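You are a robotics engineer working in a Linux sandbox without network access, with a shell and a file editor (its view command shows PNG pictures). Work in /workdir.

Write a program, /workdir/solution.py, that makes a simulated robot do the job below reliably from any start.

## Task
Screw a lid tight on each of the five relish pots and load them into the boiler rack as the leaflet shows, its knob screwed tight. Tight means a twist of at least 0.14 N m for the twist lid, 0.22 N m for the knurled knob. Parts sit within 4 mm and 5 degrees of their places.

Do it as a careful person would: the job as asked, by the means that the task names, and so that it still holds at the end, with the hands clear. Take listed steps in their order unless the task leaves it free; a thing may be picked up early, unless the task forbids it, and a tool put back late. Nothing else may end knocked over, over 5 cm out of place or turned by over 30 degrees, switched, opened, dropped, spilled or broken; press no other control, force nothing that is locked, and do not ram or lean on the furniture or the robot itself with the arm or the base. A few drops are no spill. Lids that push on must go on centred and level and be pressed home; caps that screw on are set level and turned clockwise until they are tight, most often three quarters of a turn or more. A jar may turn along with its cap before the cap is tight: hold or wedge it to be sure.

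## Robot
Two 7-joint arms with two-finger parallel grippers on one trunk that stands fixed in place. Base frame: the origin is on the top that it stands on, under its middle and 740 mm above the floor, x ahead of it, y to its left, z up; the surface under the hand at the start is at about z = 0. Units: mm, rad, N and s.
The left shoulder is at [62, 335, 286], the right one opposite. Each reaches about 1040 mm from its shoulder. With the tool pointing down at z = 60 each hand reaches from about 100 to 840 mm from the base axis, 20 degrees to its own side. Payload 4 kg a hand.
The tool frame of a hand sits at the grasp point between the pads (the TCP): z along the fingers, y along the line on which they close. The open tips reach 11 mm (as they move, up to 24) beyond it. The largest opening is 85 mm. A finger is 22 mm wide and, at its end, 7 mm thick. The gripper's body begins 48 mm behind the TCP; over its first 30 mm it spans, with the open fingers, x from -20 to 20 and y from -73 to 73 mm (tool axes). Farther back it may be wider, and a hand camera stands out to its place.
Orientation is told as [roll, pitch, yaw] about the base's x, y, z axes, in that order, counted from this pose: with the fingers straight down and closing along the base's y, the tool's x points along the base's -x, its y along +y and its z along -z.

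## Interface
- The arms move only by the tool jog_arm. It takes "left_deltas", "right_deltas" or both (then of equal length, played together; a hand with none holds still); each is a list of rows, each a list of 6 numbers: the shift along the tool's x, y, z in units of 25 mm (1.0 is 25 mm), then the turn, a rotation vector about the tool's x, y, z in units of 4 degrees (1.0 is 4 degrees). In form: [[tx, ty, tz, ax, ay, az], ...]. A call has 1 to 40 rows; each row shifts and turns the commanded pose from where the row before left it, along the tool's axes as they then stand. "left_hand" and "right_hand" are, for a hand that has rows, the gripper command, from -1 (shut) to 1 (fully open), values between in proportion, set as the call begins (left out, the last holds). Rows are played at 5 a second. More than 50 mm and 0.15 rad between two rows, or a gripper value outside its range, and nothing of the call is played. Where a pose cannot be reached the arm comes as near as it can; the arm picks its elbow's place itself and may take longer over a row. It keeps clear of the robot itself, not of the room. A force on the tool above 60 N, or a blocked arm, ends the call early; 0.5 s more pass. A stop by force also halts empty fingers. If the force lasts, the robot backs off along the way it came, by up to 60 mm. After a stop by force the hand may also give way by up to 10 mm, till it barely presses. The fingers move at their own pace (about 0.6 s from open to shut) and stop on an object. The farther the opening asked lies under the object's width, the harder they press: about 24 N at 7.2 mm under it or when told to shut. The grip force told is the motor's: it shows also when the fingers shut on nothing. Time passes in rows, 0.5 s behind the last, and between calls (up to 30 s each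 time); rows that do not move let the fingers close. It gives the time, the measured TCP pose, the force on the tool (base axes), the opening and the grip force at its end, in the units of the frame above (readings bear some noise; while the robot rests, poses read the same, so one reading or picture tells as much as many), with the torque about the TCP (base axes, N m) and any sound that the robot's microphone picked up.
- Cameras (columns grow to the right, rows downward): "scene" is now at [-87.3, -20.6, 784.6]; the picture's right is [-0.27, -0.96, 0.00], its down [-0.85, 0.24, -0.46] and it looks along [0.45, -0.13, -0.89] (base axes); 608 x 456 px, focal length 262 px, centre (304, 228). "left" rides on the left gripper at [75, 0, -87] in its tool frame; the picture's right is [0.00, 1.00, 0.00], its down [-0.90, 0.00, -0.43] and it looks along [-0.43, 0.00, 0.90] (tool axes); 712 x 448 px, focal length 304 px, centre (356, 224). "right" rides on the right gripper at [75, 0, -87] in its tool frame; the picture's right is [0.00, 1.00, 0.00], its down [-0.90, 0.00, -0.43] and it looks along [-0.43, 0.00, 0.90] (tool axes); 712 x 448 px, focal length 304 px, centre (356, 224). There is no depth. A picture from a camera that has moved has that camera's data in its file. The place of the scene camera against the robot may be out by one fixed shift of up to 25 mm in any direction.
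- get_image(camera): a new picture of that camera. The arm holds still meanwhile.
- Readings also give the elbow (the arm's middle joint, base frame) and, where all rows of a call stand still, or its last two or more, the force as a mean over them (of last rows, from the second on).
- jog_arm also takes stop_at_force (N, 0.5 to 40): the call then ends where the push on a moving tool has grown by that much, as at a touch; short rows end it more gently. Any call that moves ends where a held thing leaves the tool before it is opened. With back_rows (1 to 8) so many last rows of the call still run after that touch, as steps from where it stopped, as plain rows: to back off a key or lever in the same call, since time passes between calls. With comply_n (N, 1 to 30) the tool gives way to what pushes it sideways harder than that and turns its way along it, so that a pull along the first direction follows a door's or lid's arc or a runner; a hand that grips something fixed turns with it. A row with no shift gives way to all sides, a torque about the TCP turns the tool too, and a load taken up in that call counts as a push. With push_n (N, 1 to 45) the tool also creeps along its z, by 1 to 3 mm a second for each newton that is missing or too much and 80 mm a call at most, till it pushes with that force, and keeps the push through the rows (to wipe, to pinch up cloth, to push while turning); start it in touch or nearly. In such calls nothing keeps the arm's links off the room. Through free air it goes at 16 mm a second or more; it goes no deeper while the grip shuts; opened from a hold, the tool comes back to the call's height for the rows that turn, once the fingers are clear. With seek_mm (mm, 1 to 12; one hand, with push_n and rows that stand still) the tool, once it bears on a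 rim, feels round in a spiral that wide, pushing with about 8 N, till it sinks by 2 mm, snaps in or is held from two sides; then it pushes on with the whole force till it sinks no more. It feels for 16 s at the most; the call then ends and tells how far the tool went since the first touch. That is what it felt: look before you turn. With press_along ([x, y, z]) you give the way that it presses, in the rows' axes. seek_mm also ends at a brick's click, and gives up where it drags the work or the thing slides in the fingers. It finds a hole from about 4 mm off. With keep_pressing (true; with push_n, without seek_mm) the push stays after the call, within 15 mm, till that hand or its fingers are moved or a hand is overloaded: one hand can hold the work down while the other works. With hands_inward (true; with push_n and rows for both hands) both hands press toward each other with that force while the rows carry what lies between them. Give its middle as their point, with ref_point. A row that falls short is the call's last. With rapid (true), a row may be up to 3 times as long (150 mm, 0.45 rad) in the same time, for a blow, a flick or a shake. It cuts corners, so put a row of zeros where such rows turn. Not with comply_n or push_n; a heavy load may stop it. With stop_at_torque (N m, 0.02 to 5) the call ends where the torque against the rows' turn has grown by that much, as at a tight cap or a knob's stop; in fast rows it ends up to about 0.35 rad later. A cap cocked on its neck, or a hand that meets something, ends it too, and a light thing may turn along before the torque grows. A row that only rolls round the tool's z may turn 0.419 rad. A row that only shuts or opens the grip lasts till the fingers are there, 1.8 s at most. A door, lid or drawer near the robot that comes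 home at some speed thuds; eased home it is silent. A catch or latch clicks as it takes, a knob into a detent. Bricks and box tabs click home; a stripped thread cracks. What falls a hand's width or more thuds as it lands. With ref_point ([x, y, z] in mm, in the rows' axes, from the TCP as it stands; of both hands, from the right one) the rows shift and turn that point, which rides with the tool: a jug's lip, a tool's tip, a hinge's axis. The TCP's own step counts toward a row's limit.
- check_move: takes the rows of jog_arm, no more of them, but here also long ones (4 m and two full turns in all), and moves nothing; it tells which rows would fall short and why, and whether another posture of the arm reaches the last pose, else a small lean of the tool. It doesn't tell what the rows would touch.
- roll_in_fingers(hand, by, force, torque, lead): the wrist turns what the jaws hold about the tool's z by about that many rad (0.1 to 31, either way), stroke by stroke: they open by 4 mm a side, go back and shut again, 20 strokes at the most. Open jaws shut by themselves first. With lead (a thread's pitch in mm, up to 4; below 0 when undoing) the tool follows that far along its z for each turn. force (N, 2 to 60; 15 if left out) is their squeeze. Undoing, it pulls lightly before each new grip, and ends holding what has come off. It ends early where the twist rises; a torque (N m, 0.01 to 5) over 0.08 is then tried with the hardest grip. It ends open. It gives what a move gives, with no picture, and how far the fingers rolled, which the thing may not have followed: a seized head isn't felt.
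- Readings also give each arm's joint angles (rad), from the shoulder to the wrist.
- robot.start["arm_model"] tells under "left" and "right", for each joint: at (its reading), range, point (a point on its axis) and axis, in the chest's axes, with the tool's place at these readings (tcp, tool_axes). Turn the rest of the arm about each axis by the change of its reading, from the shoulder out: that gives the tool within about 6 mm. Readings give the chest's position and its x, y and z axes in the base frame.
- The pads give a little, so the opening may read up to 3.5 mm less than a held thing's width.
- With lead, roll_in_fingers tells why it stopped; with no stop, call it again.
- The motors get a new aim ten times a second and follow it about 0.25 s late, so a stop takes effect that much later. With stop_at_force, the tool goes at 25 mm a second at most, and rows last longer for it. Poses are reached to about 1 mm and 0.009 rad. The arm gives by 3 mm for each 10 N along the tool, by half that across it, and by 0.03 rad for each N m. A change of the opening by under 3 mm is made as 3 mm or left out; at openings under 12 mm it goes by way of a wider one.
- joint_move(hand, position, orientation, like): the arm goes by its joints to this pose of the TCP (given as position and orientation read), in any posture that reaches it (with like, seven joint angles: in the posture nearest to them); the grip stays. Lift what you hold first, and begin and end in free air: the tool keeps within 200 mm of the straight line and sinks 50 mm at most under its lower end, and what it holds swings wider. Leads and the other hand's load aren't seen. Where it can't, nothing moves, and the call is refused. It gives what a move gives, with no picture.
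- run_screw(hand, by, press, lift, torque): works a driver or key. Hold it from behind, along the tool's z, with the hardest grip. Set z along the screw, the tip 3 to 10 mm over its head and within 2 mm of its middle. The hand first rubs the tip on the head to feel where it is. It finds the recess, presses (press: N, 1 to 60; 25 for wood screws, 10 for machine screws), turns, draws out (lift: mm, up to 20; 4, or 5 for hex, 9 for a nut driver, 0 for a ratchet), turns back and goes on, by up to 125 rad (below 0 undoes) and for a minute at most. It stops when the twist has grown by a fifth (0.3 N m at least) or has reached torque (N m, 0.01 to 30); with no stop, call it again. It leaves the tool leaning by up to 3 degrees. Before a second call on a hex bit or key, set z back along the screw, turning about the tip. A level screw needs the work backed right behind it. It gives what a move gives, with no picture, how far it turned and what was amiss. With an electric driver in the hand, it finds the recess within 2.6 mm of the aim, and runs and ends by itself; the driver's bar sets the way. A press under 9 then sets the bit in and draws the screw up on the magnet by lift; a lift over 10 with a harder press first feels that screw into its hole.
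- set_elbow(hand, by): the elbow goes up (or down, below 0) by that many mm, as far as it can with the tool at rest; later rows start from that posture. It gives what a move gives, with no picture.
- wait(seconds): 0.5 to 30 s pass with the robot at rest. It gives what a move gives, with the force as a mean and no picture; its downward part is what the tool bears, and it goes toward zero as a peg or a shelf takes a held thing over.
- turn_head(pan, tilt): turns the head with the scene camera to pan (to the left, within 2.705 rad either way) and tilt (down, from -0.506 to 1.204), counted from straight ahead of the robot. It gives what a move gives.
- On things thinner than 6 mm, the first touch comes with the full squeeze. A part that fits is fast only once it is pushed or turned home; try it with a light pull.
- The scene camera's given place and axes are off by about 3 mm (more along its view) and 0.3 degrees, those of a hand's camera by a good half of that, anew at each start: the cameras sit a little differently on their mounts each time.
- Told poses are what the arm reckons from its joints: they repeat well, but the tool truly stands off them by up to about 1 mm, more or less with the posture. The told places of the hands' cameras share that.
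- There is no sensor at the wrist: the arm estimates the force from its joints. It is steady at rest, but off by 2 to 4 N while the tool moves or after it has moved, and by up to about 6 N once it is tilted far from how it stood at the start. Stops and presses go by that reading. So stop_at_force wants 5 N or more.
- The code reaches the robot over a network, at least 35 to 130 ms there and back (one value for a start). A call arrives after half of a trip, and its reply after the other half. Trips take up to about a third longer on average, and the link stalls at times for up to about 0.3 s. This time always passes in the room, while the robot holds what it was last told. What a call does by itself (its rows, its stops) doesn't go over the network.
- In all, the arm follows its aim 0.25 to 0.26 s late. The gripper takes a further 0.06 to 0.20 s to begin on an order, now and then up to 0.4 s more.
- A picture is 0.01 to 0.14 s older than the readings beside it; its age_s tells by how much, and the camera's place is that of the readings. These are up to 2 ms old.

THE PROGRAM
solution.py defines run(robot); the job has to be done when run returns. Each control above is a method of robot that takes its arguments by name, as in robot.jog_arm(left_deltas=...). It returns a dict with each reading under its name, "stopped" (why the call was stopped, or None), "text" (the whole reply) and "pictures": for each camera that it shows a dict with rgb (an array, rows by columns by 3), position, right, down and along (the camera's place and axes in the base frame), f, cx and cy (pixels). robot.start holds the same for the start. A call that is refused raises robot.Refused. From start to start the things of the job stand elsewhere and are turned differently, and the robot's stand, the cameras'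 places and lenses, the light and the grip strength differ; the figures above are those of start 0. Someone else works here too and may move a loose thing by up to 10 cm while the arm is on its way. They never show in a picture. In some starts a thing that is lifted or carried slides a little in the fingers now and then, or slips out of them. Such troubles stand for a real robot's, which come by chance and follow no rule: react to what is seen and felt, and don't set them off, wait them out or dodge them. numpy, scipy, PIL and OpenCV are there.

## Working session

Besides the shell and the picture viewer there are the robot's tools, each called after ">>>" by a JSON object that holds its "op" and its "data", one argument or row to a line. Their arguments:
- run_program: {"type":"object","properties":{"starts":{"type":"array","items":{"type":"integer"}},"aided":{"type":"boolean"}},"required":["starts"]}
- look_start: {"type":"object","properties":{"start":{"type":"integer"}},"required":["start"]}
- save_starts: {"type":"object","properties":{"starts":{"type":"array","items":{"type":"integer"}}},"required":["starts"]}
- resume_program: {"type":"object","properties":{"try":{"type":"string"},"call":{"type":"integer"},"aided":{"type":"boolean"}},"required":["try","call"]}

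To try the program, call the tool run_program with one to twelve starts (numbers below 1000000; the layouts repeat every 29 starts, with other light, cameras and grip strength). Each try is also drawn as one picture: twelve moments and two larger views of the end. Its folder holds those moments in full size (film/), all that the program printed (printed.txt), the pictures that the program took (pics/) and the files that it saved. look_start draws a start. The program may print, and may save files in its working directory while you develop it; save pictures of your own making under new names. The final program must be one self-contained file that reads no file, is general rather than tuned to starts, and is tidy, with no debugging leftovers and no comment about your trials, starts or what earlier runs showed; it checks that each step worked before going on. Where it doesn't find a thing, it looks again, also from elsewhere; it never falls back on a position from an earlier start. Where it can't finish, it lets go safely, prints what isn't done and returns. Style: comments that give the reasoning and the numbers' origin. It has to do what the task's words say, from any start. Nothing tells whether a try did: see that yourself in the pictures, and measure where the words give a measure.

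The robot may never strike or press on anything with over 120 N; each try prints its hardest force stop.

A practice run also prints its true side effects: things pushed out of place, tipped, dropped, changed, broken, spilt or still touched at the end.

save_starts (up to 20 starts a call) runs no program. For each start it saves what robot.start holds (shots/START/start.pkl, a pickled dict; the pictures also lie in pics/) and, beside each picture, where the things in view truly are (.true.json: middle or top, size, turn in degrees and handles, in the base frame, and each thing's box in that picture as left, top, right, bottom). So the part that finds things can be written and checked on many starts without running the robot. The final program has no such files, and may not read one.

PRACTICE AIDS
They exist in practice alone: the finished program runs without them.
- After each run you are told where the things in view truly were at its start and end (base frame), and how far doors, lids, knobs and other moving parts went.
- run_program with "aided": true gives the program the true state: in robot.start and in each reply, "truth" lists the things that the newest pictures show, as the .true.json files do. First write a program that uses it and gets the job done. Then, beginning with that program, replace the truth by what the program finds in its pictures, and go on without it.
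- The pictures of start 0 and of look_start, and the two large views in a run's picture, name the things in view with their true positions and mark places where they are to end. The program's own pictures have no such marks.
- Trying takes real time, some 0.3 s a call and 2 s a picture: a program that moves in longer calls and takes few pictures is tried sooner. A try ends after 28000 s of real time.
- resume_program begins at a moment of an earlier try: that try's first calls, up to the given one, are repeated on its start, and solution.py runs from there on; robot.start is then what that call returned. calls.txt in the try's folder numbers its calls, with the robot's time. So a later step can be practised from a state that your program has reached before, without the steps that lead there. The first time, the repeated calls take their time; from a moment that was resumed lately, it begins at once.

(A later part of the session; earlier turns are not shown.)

```bash
cd /workdir; cat src/4_job.py
```

```text
# ---------------------------------------------------------------------------- the job

LEANS = np.radians([0, -10, 12, -20, 24, -30, 34, 42, 50, 58, 65])   # tried in turn until a thing is in reach
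LOOK_BACK = 130.0   # from so far behind a grasp the hand camera shows the largest part whole
SPARE = 16.0        # the fingers come down so much wider than the thing
LIFT = 15.0         # a thing leaves and nears the table straight up and down for so far
LID_STROKE = radians(60)     # the last 20 degrees of the thread, and what the pads give
KNOB_STROKE = radians(225)   # five of the knob's eight flats, so that each grip meets two


@dataclass
class Grasp:
    arm: Arm
    pose: Pose
    merit: float


class Job:
    def __init__(self, robot):
        self.link = Link(robot)
        self.arms = [Arm(self.link, "left"), Arm(self.link, "right")]
        self.room = Room(self.arms)
        self.eyes = Eyes(self.link, self.room)
        self.parking = {}
        self.rack = self.divider = self.disc = self.knob = None
        self.pots, self.lids = {}, {}   # by the number of their ring
        self.working = None             # the arm that was last sent somewhere
        self.tried = Counter()          # how often each grasp was chosen: a repeat counts against it

    def steps(self):
        steps = [("finding the parts", self.begin), ("setting the divider", self.set_divider),
                 ("turning the divider", self.turn_divider)]
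        steps += [(f"setting pot {n + 1}", self.set_pot) for n in range(POT.count)]
        for n in range(LID.count):
            steps += [(f"setting lid {n + 1}", self.set_lid), (f"tightening lid {n + 1}", self.tighten_lid),
                      (f"putting back pot {n + 1}", self.put_back)]
        return steps + [("setting the disc", self.set_disc), ("setting the knob", self.set_knob),
                        ("tightening the knob", self.tighten_knob)]

    # ------------------------------------------------------------------ moving about

    def travel(self, arm, goal):
        """Park the other arm, then take a clear way to the goal."""
        self.park(self.other(arm))
        self.working = arm
        self.take_way(arm, goal)

    def take_way(self, arm, goal):
        shunned = []
        while len(shunned) < 6 and (way := self.room.way(arm, goal, shunned)):
            poses = arm.sweep(way, 28.0 if arm.load else 40.0)[1:]
            if arm.can_follow(poses):
                arm.follow(poses)
                arm.lift_elbow()
                return arm.go(goal) if np.linalg.norm(arm.at - goal.at) > 4 else None
            shunned.append(way)
        raise Trouble(f"no clear way for the {arm.name} arm")

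    def other(self, arm):
        return self.arms[arm is self.arms[0]]

    def park(self, arm):
        if np.linalg.norm(arm.at - self.parking[arm].at) > 10:
            self.take_way(arm, self.parking[arm])

    @staticmethod
    def aloft(arm, outward, distance=380.0, lean=0.0):
        """A pose high over the leaflet, so many degrees to the arm's own side."""
        azimuth = arm.side * radians(outward)
        return Pose(arm.shoulder + distance * heading(azimuth), azimuth, lean).level(400)

    # ------------------------------------------------------------------ finding things

    def begin(self):
        """Find the table, the leaflet and the parts, and true up the hand cameras on the rack."""
        for arm in self.arms:
            # Straight up first; turned inwards, the hand is then clear of a wall on either side.
            arm.go(arm.pose.level(400))
        for arm in sorted(self.arms, key=lambda arm: arm.side * arm.at[1], reverse=True):
            arm.unwind(self.aloft(arm, -10))
        pictures = [self.eyes.from_head(pan, 1.15) for pan in (-0.6, 0.6, 0.0)]
        for arm in self.arms:
            pictures.append(self.eyes.from_hand(arm))
            arm.go(self.aloft(arm, -10, 560, radians(35)))
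            pictures.append(self.eyes.from_hand(arm))
            arm.go(self.aloft(arm, -10))
        self.eyes.map_room(pictures)
        for arm in self.arms:
            for pose in (self.aloft(arm, 25), self.aloft(arm, 10), self.aloft(arm, 0, 280), self.aloft(arm, -10, 280)):
                self.parking[arm] = pose
                if self.room.wall_gap(arm.spheres(pose, WIDE_OPEN)[0]) > 30:
                    break
            self.room.rest(arm, self.parking[arm], WIDE_OPEN)
        self.search(KINDS)
        for arm in self.arms:
            self.true_up(arm)
        if not self.rack:
            raise Trouble("the rack is out of reach")

    def search(self, kinds):
        """Look from further places until all the parts of these kinds are accounted for."""
        def complete():
            things = self.room.loose + self.room.loaded
            return all(len(self.room.known(kind, things)) >= kind.count for kind in kinds)

        views = [(outward, distance, lean) for distance, lean in ((420, 0), (600, 25), (280, 0), (760, 45))
                 for outward in (-40, 30, -10, -75)]
        for view in views:
            for arm in self.arms:
                if complete():
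                    return
                pose = self.aloft(arm, view[0], view[1], radians(view[2])).level(330)
                if self.room.gap(arm, [pose], WIDE_OPEN) > 10:
                    self.travel(arm, pose)
                    self.eyes.update(self.eyes.from_hand(arm))

    def true_up(self, arm):
        """Look at the rack from two opposite sides: the camera's own error changes sign between them."""
        pictures = []
        for _ in range(5):
            if not self.room.known(RACK):
                self.search([RACK])
            if not self.room.known(RACK):
                raise Trouble("no rack in sight")
            rack = self.room.known(RACK)[0]
            twist = radians(80 if pictures else -80)
            pose = Pose(rack.foot + UP * 175, arm.azimuth(rack.foot) + twist)
            if self.room.gap(arm, [pose], WIDE_OPEN) < 10:
                return
            self.travel(arm, pose)
            picture = self.eyes.from_hand(arm)
            self.eyes.update(picture)
            if rack not in self.room.loose or apart(rack.foot, pose.at) > 12 and pictures:
                pictures = []
            elif self.eyes.measure(picture, rack):
                self.rack = rack
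                pictures.append(picture)
            if len(pictures) == 2:
                return self.eyes.calibrate(arm, pictures, rack)
        raise Trouble("could not measure the rack")

    # ------------------------------------------------------------------ picking up and putting down

    def room_at(self, arm, thing, pose):
        """The least gap as the open fingers come up to the thing along their own line."""
        poses = [pose.back(by) for by in (0, 15, 30, 55, 90)]
        return self.room.gap(arm, poses, thing.kind.width + SPARE, ignore=[thing])

    def grasp(self, arm, thing, foot, lean):
        """The best grasp with this lean on the thing at that place, or None."""
        grasps = []
        for twist in range(-105, 106, 15):
            pose = holding(thing.kind, foot, arm.azimuth(foot) + radians(twist), lean)
            if arm.joints(pose):
                gap = min(self.room_at(arm, thing, pose),
                          self.room.gap(arm, [pose.back(LOOK_BACK)], WIDE_OPEN, ignore=[thing]) - 4)
                # Room beyond 14 mm is no gain; twist, lean and a long reach all cost accuracy.
                cost = abs(twist) * (0.04 + 0.1 * abs(lean)) + 15 * abs(lean) + 0.01 * apart(foot, arm.shoulder)
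                if gap > 2:
                    grasps.append(Grasp(arm, pose, min(gap, 14) - cost))
        for grasp in sorted(grasps, key=lambda grasp: -grasp.merit):
            load = Load(thing, grasp.pose.axes.T @ (foot - grasp.pose.at), lean, 0.0)
            if any(True for _ in self.room.exits(arm, grasp.pose.raised(LIFT), thing.kind.width, load)):
                return grasp
        return None

    def plan(self, thing, serves):
        """A grasp for the thing, and a place to set it down first if the hand cannot take it straight in.

        serves(arm, lean) tells whether a hand that holds it so can put it into the rack.
        """
        def key(grasp):
            return thing, grasp.arm, grasp.pose.lean

        def worth(grasp):
            direct = bool(serves(grasp.arm, grasp.pose.lean))
            return grasp.merit + 40 * direct + 2 * (grasp.arm is self.working) - 10 * self.tried[key(grasp)]

        grasps = []
        for arm in self.arms:
            found = (self.grasp(arm, thing, thing.foot, lean) for lean in LEANS)
            grasps += islice(filter(None, found), 3)
        takers = [arm for arm in self.arms if serves(arm, 0.0)]
        for grasp in sorted(grasps, key=worth, reverse=True):
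            if not self.room.way(grasp.arm, grasp.pose.back(LOOK_BACK)):
                continue
            direct = serves(grasp.arm, grasp.pose.lean)
            stopover = None if direct else self.resting_place(thing, grasp.arm, grasp.pose.lean, takers)
            if direct or stopover:
                self.tried[key(grasp)] += 0.5
                return grasp, stopover
        raise Trouble(f"the {thing.kind.name} cannot be brought to the rack")

    def resting_place(self, thing, arm, lean, takers):
        """A free place and yaw where this hand can set the thing down and one of the takers take it."""
        def cost(entry):
            return apart(entry[0], thing.foot) + apart(entry[0], self.rack.foot) - 4 * min(entry[1], 60)

        def well_in_reach(taker, place):
            return 300 < apart(place, taker.shoulder) < 650

        for place, _ in sorted(self.room.free_places(thing), key=cost):
            if any(well_in_reach(taker, place) for taker in takers):
                giving = self.grasp(arm, thing, place, lean)
                if giving and any(self.grasp(taker, thing, place, 0.0) for taker in takers):
                    return place, giving.pose.yaw
        return None

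    def fetch(self, kind, serves):
        """Get a thing of that kind into a hand that can put it into the rack; returns that hand."""
        near = self.rack.foot
        for _ in range(8):
            if not self.room.known(kind):
                self.search([kind])
            if not self.room.known(kind):
                raise Trouble(f"no {kind.name} in sight")
            thing = min(self.room.known(kind), key=lambda thing: apart(thing.foot, near))
            near = thing.foot
            grasp, stopover = self.plan(thing, serves)
            if self.pick(grasp, thing):
                if not stopover:
                    return grasp.arm
                self.put_down(grasp.arm, *stopover)
                near = thing.foot
        raise Trouble(f"could not get hold of a {kind.name}")

    def pick(self, grasp, thing):
        """Look, grasp and lift. False if the thing was not where it was thought to be."""
        arm, kind, expected = grasp.arm, thing.kind, thing.foot
        arm.opening = WIDE_OPEN
        self.travel(arm, grasp.pose.back(LOOK_BACK))
        picture = self.eyes.from_hand(arm)
        self.eyes.update(picture)
        if thing not in self.room.loose or apart(thing.foot, expected) > 20:
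            return False
        if not self.eyes.measure(picture, thing):
            self.room.loose.remove(thing)
            return False
        pose = holding(kind, thing.foot, grasp.pose.yaw, grasp.pose.lean)
        if self.room_at(arm, thing, pose) < 1:
            return False
        # One more look with the tips just over it, since someone may have moved it meanwhile.
        arm.opening = kind.width + SPARE
        short = min((kind.height - kind.tips + 14) / cos(pose.lean), 60)
        arm.go(pose.back(LOOK_BACK - 30), pose.back(short), within=0.8)
        picture = self.eyes.from_hand(arm)
        # The force estimate jumps now and then, so a touch counts only if it comes again.
        if not self.eyes.confirm(picture, thing) or (arm.feel(pose, 3.5) and arm.feel(pose)):
            arm.go(pose.back(90))
            return False
        arm.grip(0)
        if abs(arm.width - kind.width) > 3.5:
            arm.grip(kind.width + SPARE)
            arm.go(pose.back(90))
            return False
        # The pads have drawn it to the middle between them.
        offset = arm.axes.T @ (thing.foot - arm.at) * [1, 0, 1]
        arm.load = Load(thing, offset, pose.lean, thing.angle - pose.yaw)
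        self.room.loose.remove(thing)
        arm.go(pose.raised(LIFT), step=6)
        return True

    def check_hold(self, arm):
        """Take a picture and allow for any sliding in the fingers; returns the picture."""
        picture = self.eyes.from_hand(arm)
        if abs(arm.width - arm.load.thing.kind.width) > 3.5 or not self.eyes.measure_load(picture, arm):
            raise Trouble(f"the {arm.load.thing.kind.name} has slipped in the fingers")
        return picture

    def put_down(self, arm, place, yaw):
        self.travel(arm, arm.pose_for(place + UP * LIFT, yaw))
        for _ in range(3):
            if not arm.feel(arm.pose_for(place - UP * 4, yaw)) or arm.load_foot()[2] < 3:
                break
        thing = self.let_go(arm, SPARE)
        thing.foot[2], thing.blur = 0.0, 3.0
        self.room.loose.append(thing)
        arm.go(arm.pose.back(90))

    @staticmethod
    def let_go(arm, spare):
        thing = arm.load.thing
        thing.foot, thing.angle = arm.load_foot(), arm.pose.yaw + arm.load.angle
        arm.load = None
        arm.grip(thing.kind.width + spare)
        return thing

    # ------------------------------------------------------------------ work at the rack

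    def reaches(self, arm, kind, foot, yaws, lean=0.0):
        """Whether the hand has room to hold a thing at this seat, and over it, in all these yaws."""
        poses = [holding(kind, foot, yaw, lean) for yaw in yaws]
        poses += [pose.level(205) for pose in poses]
        # The fingers' way between the loaded parts is fixed by the choice of yaws.
        ignore = self.room.loaded + ([] if kind is POT else [self.rack])
        return self.room.gap(arm, poses, kind.width + 7, ignore=ignore) > 3

    def bring(self, arm, aim, height, back=0.0):
        """Carry the load over its seat, and measure the rack and the hold there.

        aim() gives the seat and the yaw from what is known of the rack; so does this call.
        """
        for _ in range(4):
            seat, yaw = aim()
            self.travel(arm, arm.pose_for(seat, yaw).level(height).moved(-back * heading(yaw)))
            picture = self.check_hold(arm)
            if self.eyes.measure_rack(picture, self.rack, self.divider) and apart(aim()[0], seat) < 10:
                return picture
        raise Trouble("could not measure the rack")

    def insert(self, arm, seat, yaw, entry):
        """Lower the load to its seat. entry is the height of its foot where it could first catch."""
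< truncated lines 313-318 >
...turn
            if attempt < 3:
                arm.press(8, seek_mm=3 + attempt)
        raise Trouble(f"the {arm.load.thing.kind.name} does not go down to its seat")

    def leave(self, arm, spare):
        """Let go of the seated load and draw back; returns it."""
        thing = self.let_go(arm, spare)
        self.room.loaded.append(thing)
        arm.go(arm.pose.level(185))
        return thing

    def look_at_rack(self, arm):
        if not self.eyes.measure_rack(self.eyes.from_hand(arm), self.rack, self.divider):
            raise Trouble("could not measure the rack")

    def set_divider(self):
        def serves(arm, lean):
            yaws = arm.azimuth(self.rack.foot) + np.array([-FIFTH, 0, FIFTH]) / 2
            return self.reaches(arm, DIVIDER, self.rack.foot + UP * PLATE_TOP, yaws, lean)

        def aim():
            yaw = arm.yaws(self.rack.foot, self.rack.angle + RING_TO_HOLES - arm.load.angle, FIFTH)[0]
            return self.rack.foot + UP * PLATE_TOP, yaw

        arm = self.fetch(DIVIDER, serves)
        self.bring(arm, aim, 190)
        self.insert(arm, *aim(), entry=STUD_TOP - 10)
        self.divider = self.leave(arm, SPARE)

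    def turn_divider(self):
        """The round hub may have turned in the fingers: check the rings' angle, and put it right."""
        arm = self.working
        for _ in range(4):
            self.look_at_rack(arm)
            miss = wrap(self.rack.angle + RING_TO_HOLES - self.divider.angle, FIFTH)
            if abs(miss) < radians(1.5):
                return
            pose = holding(DIVIDER, self.divider.foot, arm.pose.yaw, arm.pose.lean)
            arm.opening = DIVIDER.width + SPARE
            arm.go(pose.level(arm.at[2]), pose.raised(STUD_TOP - DIVIDER.tips), within=0.8)
            arm.feel(pose, 3.5)
            arm.grip(0)
            arm.go(holding(DIVIDER, self.divider.foot + UP, pose.yaw + miss, pose.lean))
            arm.grip(DIVIDER.width + SPARE)
            arm.go(arm.pose.level(185))
        raise Trouble("the divider's rings do not stand as the leaflet shows")

    def set_pot(self):
        def rings(arm, lean):
            """The empty rings that the hand can serve, each with a yaw."""
            yaws = {ring: self.across_spoke(arm, ring, lean) for ring in range(POT.count) if ring not in self.pots}
            return {ring: yaw for ring, yaw in yaws.items() if yaw is not None}

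        def aim():
            return self.divider.ring(ring), yaw + wrap(self.divider.angle + ring * FIFTH - yaw, pi)

        arm = self.fetch(POT, lambda arm, lean: abs(lean) < radians(25) and rings(arm, lean))
        ring, yaw = self.rarest(rings(arm, arm.load.lean), rings(self.other(arm), 0.0))
        self.bring(arm, aim, 190)
        self.insert(arm, *aim(), entry=PLATE_TOP + 29)
        pot = self.leave(arm, 7)
        if not self.eyes.measure_pot(self.eyes.from_hand(arm), pot):
            self.room.loaded.remove(pot)
            raise Trouble("the pot does not stand in its ring")
        self.pots[ring] = pot

    @staticmethod
    def rarest(mine, others):
        """Of the rings that this arm can serve, those that the other one cannot go first."""
        if not mine:
            raise Trouble("no ring is in reach")
        return min(mine.items(), key=lambda item: item[0] in others)

    def set_lid(self):
        def rings(arm):
            """The open pots that the hand can serve, each with the first and last yaw of a stroke.

            The thread is half a turn long: the stroke takes nearly all of that if there is room.
            It ends with the fingers along or across the spoke, where they can open between the lids.
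            """
            found = {}
            for ring, stroke in product(set(self.pots) - set(self.lids), np.radians([170, 125, 80])):
                foot, spoke = self.pots[ring].foot + UP * (LID_HOME - PLATE_TOP), self.divider.angle + ring * FIFTH
                for middle in arm.yaws(foot, spoke + stroke / 2, pi / 2, radians(135) - stroke / 2):
                    yaws = np.linspace(middle + stroke / 2, middle - stroke / 2, 8)
                    if ring not in found and self.reaches(arm, LID, foot, yaws):
                        found[ring] = yaws[0], yaws[-1]
            return found

        def aim():
            return self.pots[ring].foot * [1, 1, 0] + UP * LID_STARTS, first

        arm = self.fetch(LID, lambda arm, lean: not lean and rings(arm))
        ring, (first, last) = self.rarest(rings(arm), rings(self.other(arm)))
        picture = self.bring(arm, aim, 205)
        self.eyes.measure_pot(picture, self.pots[ring])
        self.insert(arm, *aim(), entry=PLATE_TOP + POT.height)
        arm.press(6)
        arm.spin(first - last, radians(8), push_n=6)
        arm.play([[0, 0, -0.07, 0, 0, 0]])
        self.lids[ring] = self.leave(arm, 7)

    def across_spoke(self, arm, ring, lean=0.0):
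        """A yaw in which the hand can hold a pot in this ring, or None.

        Only fingers that close across the ring's spoke fit between the post and the other pots.
        """
        foot = self.divider.ring(ring)
        yaws = arm.yaws(foot, self.divider.angle + ring * FIFTH, pi)
        return next((yaw for yaw in yaws if self.reaches(arm, POT, foot, [yaw], lean)), None)

    def meetings(self, arm):
        """Where this hand can hold out a closed pot: its first pose there, and the other hand's.

        The other hand points straight away from its shoulder, which keeps its wrist untwisted.
        """
        helper = self.other(arm)
        for distance, inward in product((665, 710, 755), (62, 70, 54, 46, 38, 30)):
            yaw = -helper.side * radians(inward)
            foot = (helper.shoulder + distance * heading(yaw)) * [1, 1, 0] + UP * 160
            hold = Pose(foot + UP * 22, yaw, radians(85)).back(6)
            stroke = [holding(CLOSED_POT, foot, yaw + side * LID_STROKE / 2, 0.0) for side in (1, -1)]
            if (all(abs(pose.yaw - arm.azimuth(foot)) < radians(130) for pose in stroke)
                    and self.room.gap(arm, stroke, WIDE_OPEN) > 10):
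                yield stroke[0], hold

    def lift_out(self, ring):
        """Take the newly closed pot by its lid and lift it clear of the rack; returns the hand."""
        pot, lid = self.pots[ring], self.lids[ring]
        for arm in (self.working, self.other(self.working)):
            yaw = self.across_spoke(arm, ring)
            if yaw is not None and any(self.meetings(arm)):
                break
        else:
            raise Trouble("no hand can take the closed pot")
        arm.opening = CLOSED_POT.width + 8
        self.travel(arm, holding(CLOSED_POT, pot.foot, yaw, 0.0).level(190))
        closed = Thing(CLOSED_POT, pot.foot)
        if not self.eyes.measure_pot(self.eyes.from_hand(arm), closed):
            raise Trouble("the closed pot is not in its ring")
        pose = holding(CLOSED_POT, closed.foot, yaw, 0.0)
        arm.go(pose.level(arm.at[2]), pose.raised(24), within=0.8)
        if arm.feel(pose, 3.5) and arm.feel(pose):
            raise Trouble("the fingers do not pass beside the lid")
        arm.grip(0)
        if abs(arm.width - CLOSED_POT.width) > 3.5:
            raise Trouble("the fingers have missed the lid")
        arm.load = Load(closed, arm.axes.T @ (closed.foot - arm.at) * [1, 0, 1], 0.0, 0.0)
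        self.room.loaded = [thing for thing in self.room.loaded if thing not in (pot, lid)]
        arm.go(pose.raised(40), step=8)
        arm.go(pose.level(215))
        return arm

    def tighten_lid(self):
        """Hold the pot with the other hand, and twist the newest lid until that hand feels it is tight.

        In its ring a pot spins at about 0.1 N m, and no second hand has room there, so it is lifted out.
        """
        arm = self.working if self.working.load else self.lift_out(list(self.lids)[-1])
        helper = self.other(arm)
        first, hold = next(self.meetings(arm))
        foot = first.at - UP * (CLOSED_POT.tips + tip_reach(CLOSED_POT.width))
        self.travel(arm, first)
        self.check_hold(arm)
        arm.go(arm.pose_for(foot, first.yaw), within=0.8)
        self.room.rest(arm, arm.pose, CLOSED_POT.width, arm.load)
        try:
            helper.opening = WIDE_OPEN
            self.take_way(helper, hold.back(85))
            helper.go(hold, step=12, within=1.0)
            tight = self.twist_lid(arm, helper)
        finally:
            helper.grip(WIDE_OPEN)
            helper.go(helper.pose.back(85))
            self.park(helper)
            self.room.rest(arm, self.parking[arm], WIDE_OPEN)
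        if not tight:
            raise Trouble("the lid does not get tight")

    @staticmethod
    def twist_lid(arm, helper):
        """Hold the pot and turn the lid in small steps; True once it is tight.

        0.14 N m are asked for. The resting helper's reading of the twist may be off by 0.25, so
        it has to show 0.65 before the 24 degrees that are left of the thread, or 0.38 after them.
        """
        slack = helper.twist
        helper.grip(0)
        if abs(helper.width - POT.width) > 3.5:
            return False
        for stroke in range(4):
            if stroke:
                arm.grip(CLOSED_POT.width + 8)
                arm.spin(-LID_STROKE, radians(20))
                arm.grip(0)
            twists = []
            for before, turned in pairwise((0, 12, 15, 18, 21, 24, 27, 30, 36, 42, 48, 54, 60)):
                arm.spin(radians(turned - before), radians(3))
                twists.append(slack - helper.twist)
                if twists[-1] > (0.65 if turned < 24 else 0.38):
                    return True
            # A weak grip slips on the lid before that.
            if np.median(twists[-6:]) > 0.2:
                return True
        return False

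    def put_back(self):
        def aim():
            return self.divider.ring(ring), yaw + wrap(self.divider.angle + ring * FIFTH - yaw, pi)

        arm, ring = self.working, list(self.lids)[-1]
        yaw = self.across_spoke(arm, ring)
        self.bring(arm, aim, 215)
        self.insert(arm, *aim(), entry=PLATE_TOP + 29)
        self.pots[ring] = self.leave(arm, 8)
        if not self.eyes.measure_pot(self.eyes.from_hand(arm), self.pots[ring]):
            raise Trouble("the closed pot does not stand in its ring")

    def set_disc(self):
        def serves(arm, lean):
            return self.reaches(arm, DISC, self.rack.foot + UP * POST_TOP, [arm.azimuth(self.rack.foot)], lean)

        def aim():
            return self.rack.foot + UP * POST_TOP, arm.azimuth(self.rack.foot)

        arm = self.fetch(DISC, serves)
        # The disc hides what is under it, so the look is taken from beside the stud.
        self.bring(arm, aim, 175, back=-115 if arm.load.lean > 0.3 else 95)
        self.insert(arm, *aim(), entry=STUD_TOP)
        self.disc = self.leave(arm, SPARE)
        self.disc.foot = aim()[0]
        if not self.eyes.confirm(self.eyes.from_hand(arm), self.disc):
            self.room.loaded.remove(self.disc)
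            raise Trouble("the disc does not lie on the lids")

    def set_knob(self):
        def serves(arm, lean):
            yaws = arm.azimuth(self.rack.foot) + np.linspace(-KNOB_STROKE, KNOB_STROKE, 7) / 2
            return not lean and self.reaches(arm, KNOB, self.rack.foot + UP * KNOB_HOME, yaws)

        def aim():
            return self.rack.foot + UP * KNOB_STARTS, arm.azimuth(self.rack.foot) + KNOB_STROKE / 2

        arm = self.fetch(KNOB, serves)
        self.bring(arm, aim, 195)
        self.insert(arm, *aim(), entry=STUD_TOP)
        arm.press(5)
        arm.spin(KNOB_STROKE, radians(8), push_n=5)
        # If the thread has taken, the rack's 21 N hold the hand back from a pull of 7 mm.
        seated = arm.pose
        arm.feel(seated.raised(7))
        if arm.at[2] > seated.at[2] + 5:
            raise Trouble("the knob's thread has not taken")
        arm.go(seated)
        self.knob = self.let_go(arm, 12)
        self.room.loaded.append(self.knob)

    def tighten_knob(self):
        """Stroke by stroke until the twist rises. Past that point it grows by 0.05 N m a degree.

        The torque's reading jumps while the arm moves, so a stop proves nothing. The drop of the
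        reading as the resting hand lets go does; 0.22 N m are asked for.
        """
        arm, knob = self.working, self.knob
        for _ in range(18):
            flats = (arm.azimuth(knob.foot) + KNOB_STROKE / 2 + 0.1 - arm.pose.yaw) // (pi / 4)
            start = holding(KNOB, knob.foot, arm.pose.yaw + flats * pi / 4, 0.0)
            if flats:
                arm.spin(arm.pose.yaw - start.yaw, radians(20))
            arm.lift_elbow()
            arm.go(start)
            arm.grip(0)
            stroke = start.yaw - arm.azimuth(knob.foot) + KNOB_STROKE / 2
            if arm.spin(stroke, radians(10), stop_at_torque=0.3):
                arm.spin(radians(5), radians(1.5))
            held = arm.twist
            arm.grip(KNOB.width + 12)
            if held - arm.twist > 0.35:
                return arm.go(arm.pose.level(200))
            knob.foot = knob.foot - UP * KNOB_PITCH * (start.yaw - arm.pose.yaw) / (2 * pi)
        raise Trouble("the knob does not get tight")

    # ------------------------------------------------------------------ when a step fails

    def recover(self):
        """Empty the hands safely and raise them; a thing that fell is looked for anew."""
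        for arm in self.arms:
            if arm.load and arm.width < arm.load.thing.kind.width - 8:
                arm.load = None
            if arm.at[2] < 185:
                arm.go(arm.pose.level(185))
            if arm.load and arm.load.thing.kind is CLOSED_POT:
                continue
            if arm.load:
                place = self.resting_place(arm.load.thing, arm, arm.load.lean, self.arms)
                if not place:
                    raise Trouble(f"no free place for the {arm.load.thing.kind.name}")
                self.put_down(arm, *place)
            elif arm in self.parking and arm.at[2] < 390:
                arm.grip(WIDE_OPEN)
                self.eyes.update(self.eyes.from_hand(arm))

    def attempt(self, name, step):
        for _ in range(5):
            try:
                step()
                return True
            except Trouble as trouble:
                print(f"{name}: {trouble}")
            try:
                self.recover()
            except Trouble as trouble:
                print(f"{name}: {trouble}")
        return False

    def finish(self):
        for arm in self.parking:
            try:
                self.park(arm)
            except Trouble as trouble:
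                print(f"drawing back: {trouble}")


def run(robot):
    job = Job(robot)
    steps = job.steps()
    while steps and job.attempt(*steps[0]):
        steps.pop(0)
    job.finish()
    print("Not done: " + ", ".join(name for name, _ in steps) if steps else "The rack is loaded.")
```

```bash
cd /workdir; sed -n 305,325p src/4_job.py; cat src/9_dev.py; cat dev/ds.py dev/fm.py dev/vis.py dev/z.py dev/col.py
```

```text
            self.travel(arm, arm.pose_for(seat, yaw).level(height).moved(-back * heading(yaw)))
            picture = self.check_hold(arm)
            if self.eyes.measure_rack(picture, self.rack, self.divider) and apart(aim()[0], seat) < 10:
                return picture
        raise Trouble("could not measure the rack")

    def insert(self, arm, seat, yaw, entry):
        """Lower the load to its seat. entry is the height of its foot where it could first catch."""
        seated = arm.pose_for(seat, yaw)
        arm.go(seated.level(arm.at[2]), seated.raised(entry - seat[2] + 7), within=0.6)
        for attempt in range(4):
            arm.feel(arm.pose.raised(seat[2] - 3 - arm.load_foot()[2]))
            if arm.load_foot()[2] < seat[2] + 2.5:
                return
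            if attempt < 3:
                arm.press(8, seek_mm=3 + attempt)
        raise Trouble(f"the {arm.load.thing.kind.name} does not go down to its seat")

    def leave(self, arm, spare):
        """Let go of the seated load and draw back; returns it."""
        thing = self.let_go(arm, spare)


# ======== development logging ========
import json as _json, time as _time, traceback as _tb
_SHORT={'boiler rack':'R','ring divider':'V','relish pot':'P','twist lid':'L','clamp disc':'D','knurled knob':'K'}
class _Proxy:
    def __init__(s,robot):
        s._r=robot; s.start=robot.start; s.Refused=robot.Refused; s.n=0; s.log=open('log.txt','w'); s.pics=open('pics.jsonl','w'); s.job=None; s.last=robot.start; s.step=''
    def say(s,*a): print(*a,file=s.log); s.log.flush()
    def __getattr__(s,name):
        def f(**k):
            who='/'.join(x.name for x in _tb.extract_stack()[:-1] if x.name not in ('call','play','follow','f','run','attempt','<module>','_run','<lambda>','_run_module_as_main','_run_code','a2','shot','from_hand','main'))[-60:]
            try: o=getattr(s._r,name)(**k)
            except s.Refused as e:
                s.say('REFUSED',name,who,e); raise
            s.n+=1
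            if name=='get_image':
                c=k['camera']; p=o['pictures'][c]; arm=[a for a in s.job.arms if a.name==c]
                ld=arm[0].load if arm else None
                rec=dict(n=s.n,step=s.step,who=who,cam=c,position=np.array(p['position']).tolist(),truth=o.get('truth'),
                  read={q:np.array(s.last[c+'_'+q]).tolist() for q in ('position','orientation','grip_width')} if arm else None,
                  load=dict(kind=ld.thing.kind.name,offset=ld.offset.tolist(),lean=float(ld.lean),angle=float(ld.angle)) if ld else None,
                  things=[(t.kind.name,t.foot.tolist(),float(t.angle),t in s.job.room.loaded) for t in s.job.room.loose+s.job.room.loaded])
                print(_json.dumps(rec),file=s.pics); s.pics.flush(); s.say(s.n,'PIC',c,who)
            elif name=='check_move':
                if 'every row is in reach' not in o['text']: s.say(s.n,'CHECK',who,o['text'][:300].replace('\n',' | '))
            else:
                s.last=o
                h=k.get('hand') or ('left' if 'left_deltas' in k else 'right')
                ex=[l for l in o['text'].split('\n') if not l.startswith(('left_','right_','chest','clock','head','stopped')) and 'joints allow' not in l]
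                opt={a:b for a,b in k.items() if 'deltas' not in a and a not in('hand','like','orientation','position','press_along')}
                rows=np.array(k.get(h+'_deltas',[[0]*6])).sum(0)*[25,25,25,4,4,4]
                tr=''; g='left' if h=='right' else 'right'
                if o.get('truth') and (o[h+'_position'][2]<145 or 'tighten_lid' in who):
                    tr=' '.join('%s(%d,%d,%d y%d t%d)'%(_SHORT[t['name']],*t['centre'][:2],t['foot_top_z'][0],t['yaw'],t['tilt']) for t in o['truth'] if t['name'] in _SHORT and (apart(t['centre'],o[h+'_position'])<25))
                s.say(s.n,o['clock'],h[0],name[:5] if name!='jog_arm' else '',who[-34:],'dz%.0f a%.0f'%(rows[2],rows[5]),{a:round(b,2) for a,b in opt.items()} or '',o[h+'_position'],'F',o[h+'_wrist_force'],'Tz',o[h+'_ft_torque'][2],*(['other',o[g+'_wrist_force'],o[g+'_ft_torque'][2]] if 'tighten_lid' in who else []),'w',o[h+'_grip_width'],o[h+'_gripper_force'],'q',np.round(o[h+'_joint angles'],1).tolist(),('STOP '+o['stopped'][:110]) if o['stopped'] else '',ex or '',tr)
            return o
        return f
_run=run
def run(robot):
    import builtins
    px=_Proxy(robot); t0=_time.time()
    init,att=Job.__init__,Job.attempt
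    def i2(self,r): px.job=self; init(self,r)
    def a2(self,name,step):
        px.step=name; px.say('=====',name,'call',px.n,'real %.0f cpu %.0f'%(_time.time()-t0,_time.process_time())); return att(self,name,step)
    Job.__init__,Job.attempt=i2,a2
    def pr(*a,**k):
        if 'file' not in k:
            px.say('>>>',*a)
            if a and str(a[0]).isupper(): return
        builtins.print(*a,**k)
    globals()['print']=pr
    try: _run(px)
    except Exception:
        px.say(_tb.format_exc()); raise
    px.say('===== end call',px.n,'real %.0f cpu %.0f'%(_time.time()-t0,_time.process_time()))
    if px.last.get('truth') is not None:
        o=robot.get_image(camera='scene')
        px.say('END',' '.join('%s(%d,%d,%d y%d t%d)'%(_SHORT[t['name']],*t['centre'][:2],t['foot_top_z'][0],t['yaw'],t['tilt']) for t in o['truth'] if t['name'] in _SHORT))
"""dataset of logged pictures with truth"""
import json,glob,os,cv2,numpy as np,pickle
def index(run):
    recs=[json.loads(l) for l in open(f'/workdir/runs/{run}/pics.jsonl')]
    files=sorted(f for f in glob.glob(f'/workdir/runs/{run}/pics/*.png') if not os.path.basename(f).startswith('000_'))
    meta={f:json.load(open(f[:-4]+'.json')) for f in files}
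    out=[]
    for r in recs:
        m=[f for f in files if f.endswith(r['cam']+'.png') and np.allclose(meta[f]['position'],r['position'],atol=0.06)]
        if m: r['file']=m[0]; files.remove(m[0]); r['run']=run; out.append(r)
    return out
def picture(r):
    c=json.load(open(r['file'][:-4]+'.json')); c['rgb']=cv2.imread(r['file'])[...,::-1].copy(); return c
def runs(pat='0[12][168]_*'): return sorted(os.path.basename(os.path.dirname(f)) for f in glob.glob(f'/workdir/runs/{pat}/pics.jsonl'))
_c={}
def allrecs(pat='0[12][18]_*'):
    return [r for run in runs(pat) for r in index(run)]
if __name__=='__main__':
    from collections import Counter
    R=allrecs(); print(len(R),runs('0[12][18]_*')); print(Counter(r['who'].split('/')[-1] for r in R)); print(json.dumps({k:v for k,v in R[20].items() if k not in('truth','things')})); print(R[20]['truth'][0]); print(open(R[20]['file'][:-4]+'.json').read())
import sys; sys.path.insert(0,'dev')
from ds import *; from vis import *
from scipy.spatial.transform import Rotation
exec(open('src/1_model.py').read())
R=index('021_start16'); ims=[]
def boxes(opening):
    tip, face = tip_reach(opening), opening / 2
    pad=[(x,y,z) for x in(-12,12) for y,z in((face-1,tip+1),(face+8,tip+1),(face+16,tip-6),(face-1,tip-40),(face+16,tip-40))]
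    link=[(x,y,z) for x in(-20,20) for y,z in((face-4,tip-36),(face+33,tip-44),(4,-56),(face+36,-75),(4,-75))]
    palm=[(x,y,z) for x in(-20,38) for y in (0,38) for z in (-70,-80)]
    return [np.array(b)*[1,s,1] for b in(pad,link,palm) for s in(1,-1)]
for w in (85,68,52,40,26):
    r=min([r for r in R if r['read'] and r['who'].endswith(('pick','check_hold'))],key=lambda r:abs(r['read']['grip_width']-w)+r['n']*1e-4)
    c=load(r['file']); im=c['rgb'][...,::-1].copy(); im=(255*(im/255.)**.6).astype('u1')
    ax=Rotation.from_euler('xyz',r['read']['orientation']).as_matrix()@np.diag([-1.,1,-1])
    for b in boxes(r['read']['grip_width']):
        q=proj(c,np.array(r['read']['position'])+b@ax.T); cv2.polylines(im,[cv2.convexHull(q.astype('i4'))],True,(0,0,255),1)
    ims.append(im[150:])
cv2.imwrite('v/a.png',tile(ims,2))
import cv2,numpy as np,json
def load(f):
    c=json.load(open(f[:-4]+'.json'))
    c={k:(np.array(v,float) if isinstance(v,list) else v) for k,v in c.items()}
    c['rgb']=cv2.imread(f)[...,::-1].copy()
    return c
def proj(c,P):
    d=np.asarray(P,float)-c['position']
    z=d@c['along']
    return np.stack([c['cx']+c['f']*(d@c['right'])/z,c['cy']+c['f']*(d@c['down'])/z],-1)
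def ray(c,uv):
    uv=np.asarray(uv,float)
    return c['along']+((uv[...,0:1]-c['cx'])*c['right']+(uv[...,1:2]-c['cy'])*c['down'])/c['f']
def onz(c,uv,z):
    r=ray(c,uv); return c['position']+r*((z-c['position'][2])/r[...,2:3])
def circ(x,y,z,r,n=90):
    a=np.linspace(0,2*np.pi,n); return np.stack([x+r*np.cos(a),y+r*np.sin(a),np.full(n,z)],1)
def crop(c,P,half,sc,circs=(),gamma=1):
    u,v=proj(c,P); u0,v0=int(u-half),int(v-half)
    M=np.array([[sc,0,-sc*u0+(sc-1)/2],[0,sc,-sc*v0+(sc-1)/2]],float)
    im=cv2.warpAffine(c['rgb'][...,::-1].copy(),M,(int(2*half*sc),int(2*half*sc)),flags=cv2.INTER_CUBIC)
    im=(255*(im/255.)**gamma).astype(np.uint8)
    for cc in circs:
        q=(proj(c,circ(*cc,n=40))-0.5-[u0,v0])*sc+(sc-1)/2
        for p in q: cv2.circle(im,(int(round(p[0])),int(round(p[1]))),1,(0,255,0),-1)
    return im[::-1,::-1]
def vplane(c,x,y,w,z0,z1,sc=5,gamma=1):
    "rectify onto the vertical plane through (x,y) facing the camera"
    n=np.array([x,y])-c['position'][:2]; n/=np.linalg.norm(n); t=np.array([n[1],-n[0]])
    s,z=np.meshgrid(np.arange(-w,w,1/sc),np.arange(z1,z0,-1/sc))
    P=np.stack([x+s*t[0],y+s*t[1],z],-1); uv=(proj(c,P)-0.5).astype(np.float32)
    im=cv2.remap(c['rgb'][...,::-1].copy(),uv[...,0],uv[...,1],cv2.INTER_CUBIC)
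    im=(255*(im/255.)**gamma).astype(np.uint8)
    for zz in range(int(z0),int(z1),10):
        yy=int((z1-zz)*sc); cv2.line(im,(0,yy),(12,yy),(0,0,255)); cv2.putText(im,str(zz),(14,yy+4),0,0.4,(0,0,255))
        for ss in range(-int(w)//10*10,int(w),10): cv2.circle(im,(int((ss+w)*sc),yy),1,(0,255,0),-1)
    return im
def hplane(c,x,y,z,w,sc=5,gamma=1,grid=True):
    a,b=np.meshgrid(np.arange(-w,w,1/sc),np.arange(-w,w,1/sc))
    P=np.stack([x-b,y-a,np.full(a.shape,z)],-1); uv=(proj(c,P)-0.5).astype(np.float32)
    im=cv2.remap(c['rgb'][...,::-1].copy(),uv[...,0],uv[...,1],cv2.INTER_CUBIC)
    im=(255*(im/255.)**gamma).astype(np.uint8)
    if grid:
      for i in range(-int(w)//10*10,int(w),10):
        for j in range(-int(w)//10*10,int(w),10): cv2.circle(im,(int((i+w)*sc),int((j+w)*sc)),1,(0,255,0),-1)
    return im
def tile(ims,cols):
    H=max(i.shape[0] for i in ims);W=max(i.shape[1] for i in ims)
    ims=[cv2.copyMakeBorder(np.ascontiguousarray(i),0,H-i.shape[0],0,W-i.shape[1],0) for i in ims]
    while len(ims)%cols: ims.append(np.zeros_like(ims[0]))
    return np.vstack([np.hstack(ims[i:i+cols]) for i in range(0,len(ims),cols)])
import sys; sys.path.insert(0,'dev')
from ds import *; from vis import *
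import random
R=allrecs(); random.seed(int(sys.argv[3]) if len(sys.argv)>3 else 1)
name,pat=sys.argv[1],sys.argv[2]
import re
sel=[r for r in R if re.search(pat,r['step']+' '+r['who'])]; random.shuffle(sel)
ims=[]
for r in sel[:8]:
    c=load(r['file']); at=np.array(r['read']['position']); t=min([t for t in r['truth'] if t['name']==name],key=lambda t:np.hypot(*(np.array(t['centre'][:2])-at[:2])))
    P=np.array(t['centre']); half=int(1.3*max(t['size'])/2*c['f']/((P-c['position'])@c['along']))+6
    L=np.log(cv2.GaussianBlur(c['rgb'],(0,0),.7).astype('f4')+4); u,v=L[...,0]-L[...,1],L[...,2]-L[...,1]
    m=(v<-0.25)&(u<0.35)&(u>-0.1)&(L[...,1]>np.log(50)); u0,v0=np.median(u[m]),np.median(v[m])
    a=crop(c,P,half,100/half)[::-1,::-1]
    c2=dict(c); c2['rgb']=np.repeat(np.clip((v/v0+1)*80,0,255).astype('u1')[...,None],3,2); b=crop(c2,P,half,100/half)[::-1,::-1]
    c2['rgb']=np.repeat(np.clip(((u0-u)/v0+.5)*100,0,255).astype('u1')[...,None],3,2); d=crop(c2,P,half,100/half)[::-1,::-1]
    ims.append(np.vstack([a,b,d]))
cv2.imwrite(sys.argv[4],tile(ims,8))
import sys; sys.path.insert(0,'dev')
from ds import *; from vis import *
R=allrecs()
def tablecol(rgb):
    L=np.log(cv2.GaussianBlur(rgb,(0,0),1).astype('f4')+4); u,v=L[...,0]-L[...,1],L[...,2]-L[...,1]
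    m=(v<-0.25)&(u<0.35)&(u>-0.1)&(L[...,1]>np.log(50))
    return L,u,v,np.median(u[m]),np.median(v[m]),np.median(L[...,1][m]),m.mean()
from collections import defaultdict
S=defaultdict(list); T=defaultdict(list)
Z={'twist lid':(11,20),'relish pot':(66,15),'clamp disc':(3,60),'knurled knob':(33,12),'boiler rack':(4,86)}
for r in R[::2]:
    c=load(r['file']); L,u,v,u0,v0,l0,fr=tablecol(c['rgb']); T[r['run'],r['cam']].append((u0,v0,np.exp(l0),fr))
    for t in r['truth']:
        if t['name'] in Z and t['foot_top_z'][0]<2 and ('pick' in r['who'] or 'begin' in r['who']):
            z,rad=Z[t['name']]; P=np.vstack([circ(*t['centre'][:2],z,rad*k,12) for k in((1,) if rad>50 else(1,.5))]); q=proj(c,P).astype(int)
            if (q<0).any() or (q[:,0]>=u.shape[1]).any() or (q[:,1]>=(260 if r['cam']!='scene' else 450)).any(): continue
            for x,y in q: S[t['name']].append((u[y,x]-u0,v[y,x]-v0,L[y,x,1]-l0))
for k,v in T.items(): v=np.array(v); print(k,len(v),np.percentile(v,[0,50,100],axis=0).T.round(2).tolist())
for k,v in S.items(): print(k,len(v),np.percentile(v,[2,10,30,50,70,90,98],axis=0).T.round(2).tolist())
```

```bash
cd /workdir; ls runs | tail -30; ls runs/021_start5 | head -30; ls runs/021_start5/pics | head; ls shots/3 shots/3/pics; cat dev/mock.py; du -sh runs; df -h .
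```

```text
011_start10
011_start11
011_start2
011_start3
011_start4
011_start5
011_start6
011_start7
011_start8
011_start9
012_start27
013_start27
014_start27
015_start27
016_start27
017_start15
018_start10
018_start11
018_start15
018_start27
019_start15
020_start11
021_start0
021_start16
021_start2
021_start20
021_start23
021_start27
021_start5
021_start8
calls.txt
film
film.png
log.txt
pics
pics.jsonl
printed.txt
solution.py
000_left.json
000_left.png
000_right.json
000_right.png
000_scene.json
000_scene.png
008_scene.json
008_scene.png
010_scene.json
010_scene.png
shots/3:
pics
start.pkl

shots/3/pics:
000_left.json
000_left.png
000_left.true.json
000_right.json
000_right.png
000_right.true.json
000_scene.json
000_scene.png
000_scene.true.json
"""Kinematic stand-in for the robot: checks the job's logic on all layouts with the truth stub."""
import sys,json,pickle,time,numpy as np,io,contextlib
from scipy.spatial.transform import Rotation as R
src=''.join(open('/workdir/src/'+f).read() for f in ['1_model.py','2_truth.py','3_room.py','4_job.py'])
import types
S=types.ModuleType('S'); sys.modules['S']=S; exec(src,S.__dict__)
NAME={v:k for k,v in S.NAMES.items()}
class Mock:
    class Refused(Exception): pass
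    def __init__(s,n,jit=0,seed=0):
        s.start=d=pickle.load(open(f'/workdir/shots/{n}/start.pkl','rb')); th={}
        for c in ['scene','left','right']:
            for t in json.load(open(f'/workdir/shots/{n}/pics/000_{c}.true.json'))['things']: th[(t['name'],tuple(t['centre']))]=t
        s.leaf=[t for t in th.values() if t['name']=='leaflet']
        s.things=S.true_things(list(th.values())); rng=np.random.default_rng(seed)
        def free(p,k,me=None): return all(S.apart(p,o.foot)>k.radius+o.kind.radius+20 for o in s.things if o is not me) and np.hypot(*p[:2])>100+k.radius and all(S.apart(p,(60,y))>70+k.radius for y in(330,-330))
        for k in S.KINDS:
            while sum(t.kind is k for t in s.things)<k.count:
                p=np.array([rng.uniform(150,420),rng.uniform(-400,400),0])
                if free(p,k): s.things.append(S.Thing(k,p))
        l=s.leaf[0]; b=S.heading(np.radians(l['yaw'])+np.pi/2); L=S.Leaflet(np.array([*l['centre'][:2],0])-96*b,b)
        if jit:
            for t in s.things:
                for _ in range(20):
                    p=t.foot+jit*rng.uniform(.4,1)*S.heading(rng.uniform(0,7))
                    if free(p,t.kind,t) and L.distance(p[None])[0]>t.kind.radius+20: t.foot=p; break
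        s.a={}
        for h in('left','right'):
            s.a[h]=dict(at=np.array(d[h+'_position']),ax=R.from_euler('xyz',d[h+'_orientation']).as_matrix()@np.diag([-1.,1,-1]),w=85.,held=None,yaw=np.pi)
        s.t=0; s.calls=0; s.pics=0; s.knob=0; s.puts=0
    def truth(s):
        out=list(s.leaf)
        for t in s.things:
            c=t.foot+(6.3*S.heading(t.angle) if t.kind is S.DIVIDER else 0)
            out.append(dict(name=NAME[t.kind],centre=c.tolist(),foot_top_z=[t.foot[2],0],yaw=np.degrees(t.angle)+90*(t.kind is S.DIVIDER),tilt=0))
        return out
    def reply(s,stopped=None):
        o=dict(stopped=stopped,text='',truth=s.truth()); s.calls+=1
        for h,a in s.a.items():
            side=1 if h=='left' else -1; az=np.arctan2(a['at'][1]-330*side,a['at'][0]-60)
            o[h+'_position']=a['at'].tolist(); o[h+'_orientation']=R.from_matrix(a['ax']@np.diag([-1.,1,-1])).as_euler('xyz').tolist()
            o[h+'_grip_width']=a['w']; o[h+'_joint angles']=[0]*6+[(az-a['yaw'])/(0.7*side)]
            o[h+'_wrist_force']=[0,0,0]; o[h+'_ft_torque']=[0,0,a.get('T',0)]
            j=s.job.arms[h=='right'].joints(S.Pose(a['at'],a['yaw'],np.arctan2(a['ax'][2,0],-a['ax'][2,2]))) if hasattr(s,'job') else None
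            o[h+'_elbow']=(j[0] if j else np.zeros(3)).tolist()
        return o
    def turn_head(s,**k): s.t+=1.5; return s.reply()
    def wait(s,seconds): s.t+=seconds; return s.reply()
    def set_elbow(s,**k): return s.reply()
    def get_image(s,camera):
        s.pics+=1; o=s.reply(); o['pictures']={camera:s.start['pictures'][camera]}; return o
    def check_move(s,**k): s.calls+=1; return dict(text='every row is in reach')
    def joint_move(s,hand,position,orientation,like):
        a=s.a[hand]; a['at']=np.array(position); a['ax']=R.from_euler('xyz',orientation).as_matrix()@np.diag([-1.,1,-1]); a['yaw']=S.wrap(orientation[2]-np.pi); s.t+=8; return s.reply()
    def support(s,t):
        r=[o for o in s.things if o.kind is S.RACK][0]
        if S.apart(r.foot,t.foot)>94: return 0
        return {S.DIVIDER:4,S.POT:4,S.LID:66.3,S.DISC:75,S.KNOB:100.7}[t.kind]
    def jog_arm(s,**k):
        h='left' if 'left_deltas' in k else 'right'; a=s.a[h]; rows=np.array(k[h+'_deltas'],float)
        assert 1<=len(rows)<=40,len(rows)
        if h+'_hand' in k:
            w=(k[h+'_hand']+1)/2*85; assert -1e-9<=w<=85+1e-9,w; s.t+=0.6
            if a['held'] and w>a['held'].kind.width:
                s.puts+=a['held'].foot[2]<2; a['held']=None; a['T']=0
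            for t in s.things:
                if w<t.kind.width and t.kind is not S.RACK and not a['held']:
                    p=S.holding(t.kind,t.foot,a['yaw'],np.arctan2(a['ax'][2,0],-a['ax'][2,2]))
                    if np.linalg.norm(p.at-a['at'])<(9 if t.kind is S.KNOB else 4): a['held']=t; a['off']=a['ax'].T@(t.foot-a['at']); a['ang']=t.angle-a['yaw']
            a['w']=a['held'].kind.width if a['held'] else w
            for t in s.things:
                if w<50 and t.kind is S.POT and not a['held']:
                    if np.linalg.norm(S.holding(S.CLOSED_POT,t.foot,a['yaw'],0).at-a['at'])<4: a['held']=t; a['off']=a['ax'].T@(t.foot-a['at']); a['ang']=t.angle-a['yaw']; a['w']=52
                    elif np.linalg.norm(t.foot+[0,0,22]-a['at'])<10: a['w']=54
        s.t+=0.6; stop=None
        for r in rows:
            ang=np.radians(4*np.linalg.norm(r[3:])); assert np.linalg.norm(r[:3])<=2.0001 and ang<=(0.419 if np.abs(r[:5]).max()<1e-9 else 0.15),r
            a['at']=a['at']+a['ax']@r[:3]*25; a['ax']=a['ax']@R.from_rotvec(r[3:]*4,degrees=True).as_matrix(); s.t+=0.2
            a['yaw']+=S.wrap(np.arctan2(a['ax'][0,1],-a['ax'][1,1])-a['yaw'])
            t=a['held']
            if t:
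                t.foot=a['at']+a['ax']@a['off']; t.angle=a['yaw']+a['ang']; z=s.support(t)
                if 'stop_at_force' in k and r[2]>0 and t.foot[2]<z: a['at'][2]+=z-t.foot[2]; t.foot[2]=z; stop='touch'; break
                if 'stop_at_force' in k and r[2]<0 and t.kind is S.KNOB: stop='touch'; break
                if t.kind is S.KNOB and 'stop_at_torque' in k:
                    s.knob+=4*r[5]
                    if s.knob>1945: stop='torque'; a['T']=.6; break
                if t.kind is S.POT and r[5]>0: b=s.a['left' if h=='right' else 'right']; b['T']=b.get('T',0)-.05
            elif 'stop_at_torque' in k: stop='torque'; s.t+=1; break
        return s.reply(stop)
def one(n,jit=0,seed=0,verbose=False):
    m=Mock(n,jit,seed); init=S.Job.__init__
    def i2(self,r): init(self,r); m.job=self
    S.Job.__init__=i2
    def map_room(self,pics):
        P=np.array([t.foot for t in m.things]); l=m.leaf[0]; b=S.heading(np.radians(l['yaw'])+np.pi/2); c=np.array([*l['centre'][:2],0])
        self.room.leaflet=S.Leaflet(c-96*b,b)
        T=json.load(open('/workdir/dev/tables.json'))[str(n)]; lo_,hi_=T[:2],T[2:]
        if abs(b[0])<.7:
            if b[1]>0: hi_[1]=lo_[1]+885
            else: lo_[1]=hi_[1]-885
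        self.room.table=S.Table(lo_,hi_); self.update(pics[0])
    S.Eyes.map_room=map_room
    log=[]
    pl=S.Job.plan
    def plan(self,thing,serves):
        g,st=pl(self,thing,serves); log.append('%s%s%s%s'%(thing.kind.name[:3],g.arm.name[0].upper(),'%d'%round(np.degrees(g.pose.lean)) if g.pose.lean else '','*' if st else '')); return g,st
    S.Job.plan=plan
    out=io.StringIO(); t0=time.time()
    with contextlib.redirect_stdout(out): S.run(m)
    S.Job.__init__=init; S.Job.plan=pl
    L=[l for l in out.getvalue().split('\n') if l and not l.startswith(('LOAD','TWIST'))]
    ok=L[-1].startswith('The rack')
    if verbose or not ok or len(L)>1: print(n,seed,'OK' if ok else 'FAIL','t%d c%d p%d cpu%d'%(m.t,m.calls,m.pics,time.time()-t0),' '.join(log),[l[:70] for l in dict.fromkeys(L[:-1])],flush=True)
    return ok
if __name__=='__main__':
    jit=float(sys.argv[1]); seeds=eval(sys.argv[2]); starts=eval(sys.argv[3]) if len(sys.argv)>3 else range(29)
    r=[one(n,jit,seed,jit==0) for n in starts for seed in seeds]; print(sum(r),len(r))
652M	runs
Filesystem      Size  Used Avail Use% Mounted on
/dev/vda        252G  2.2G   79G   3% /
```

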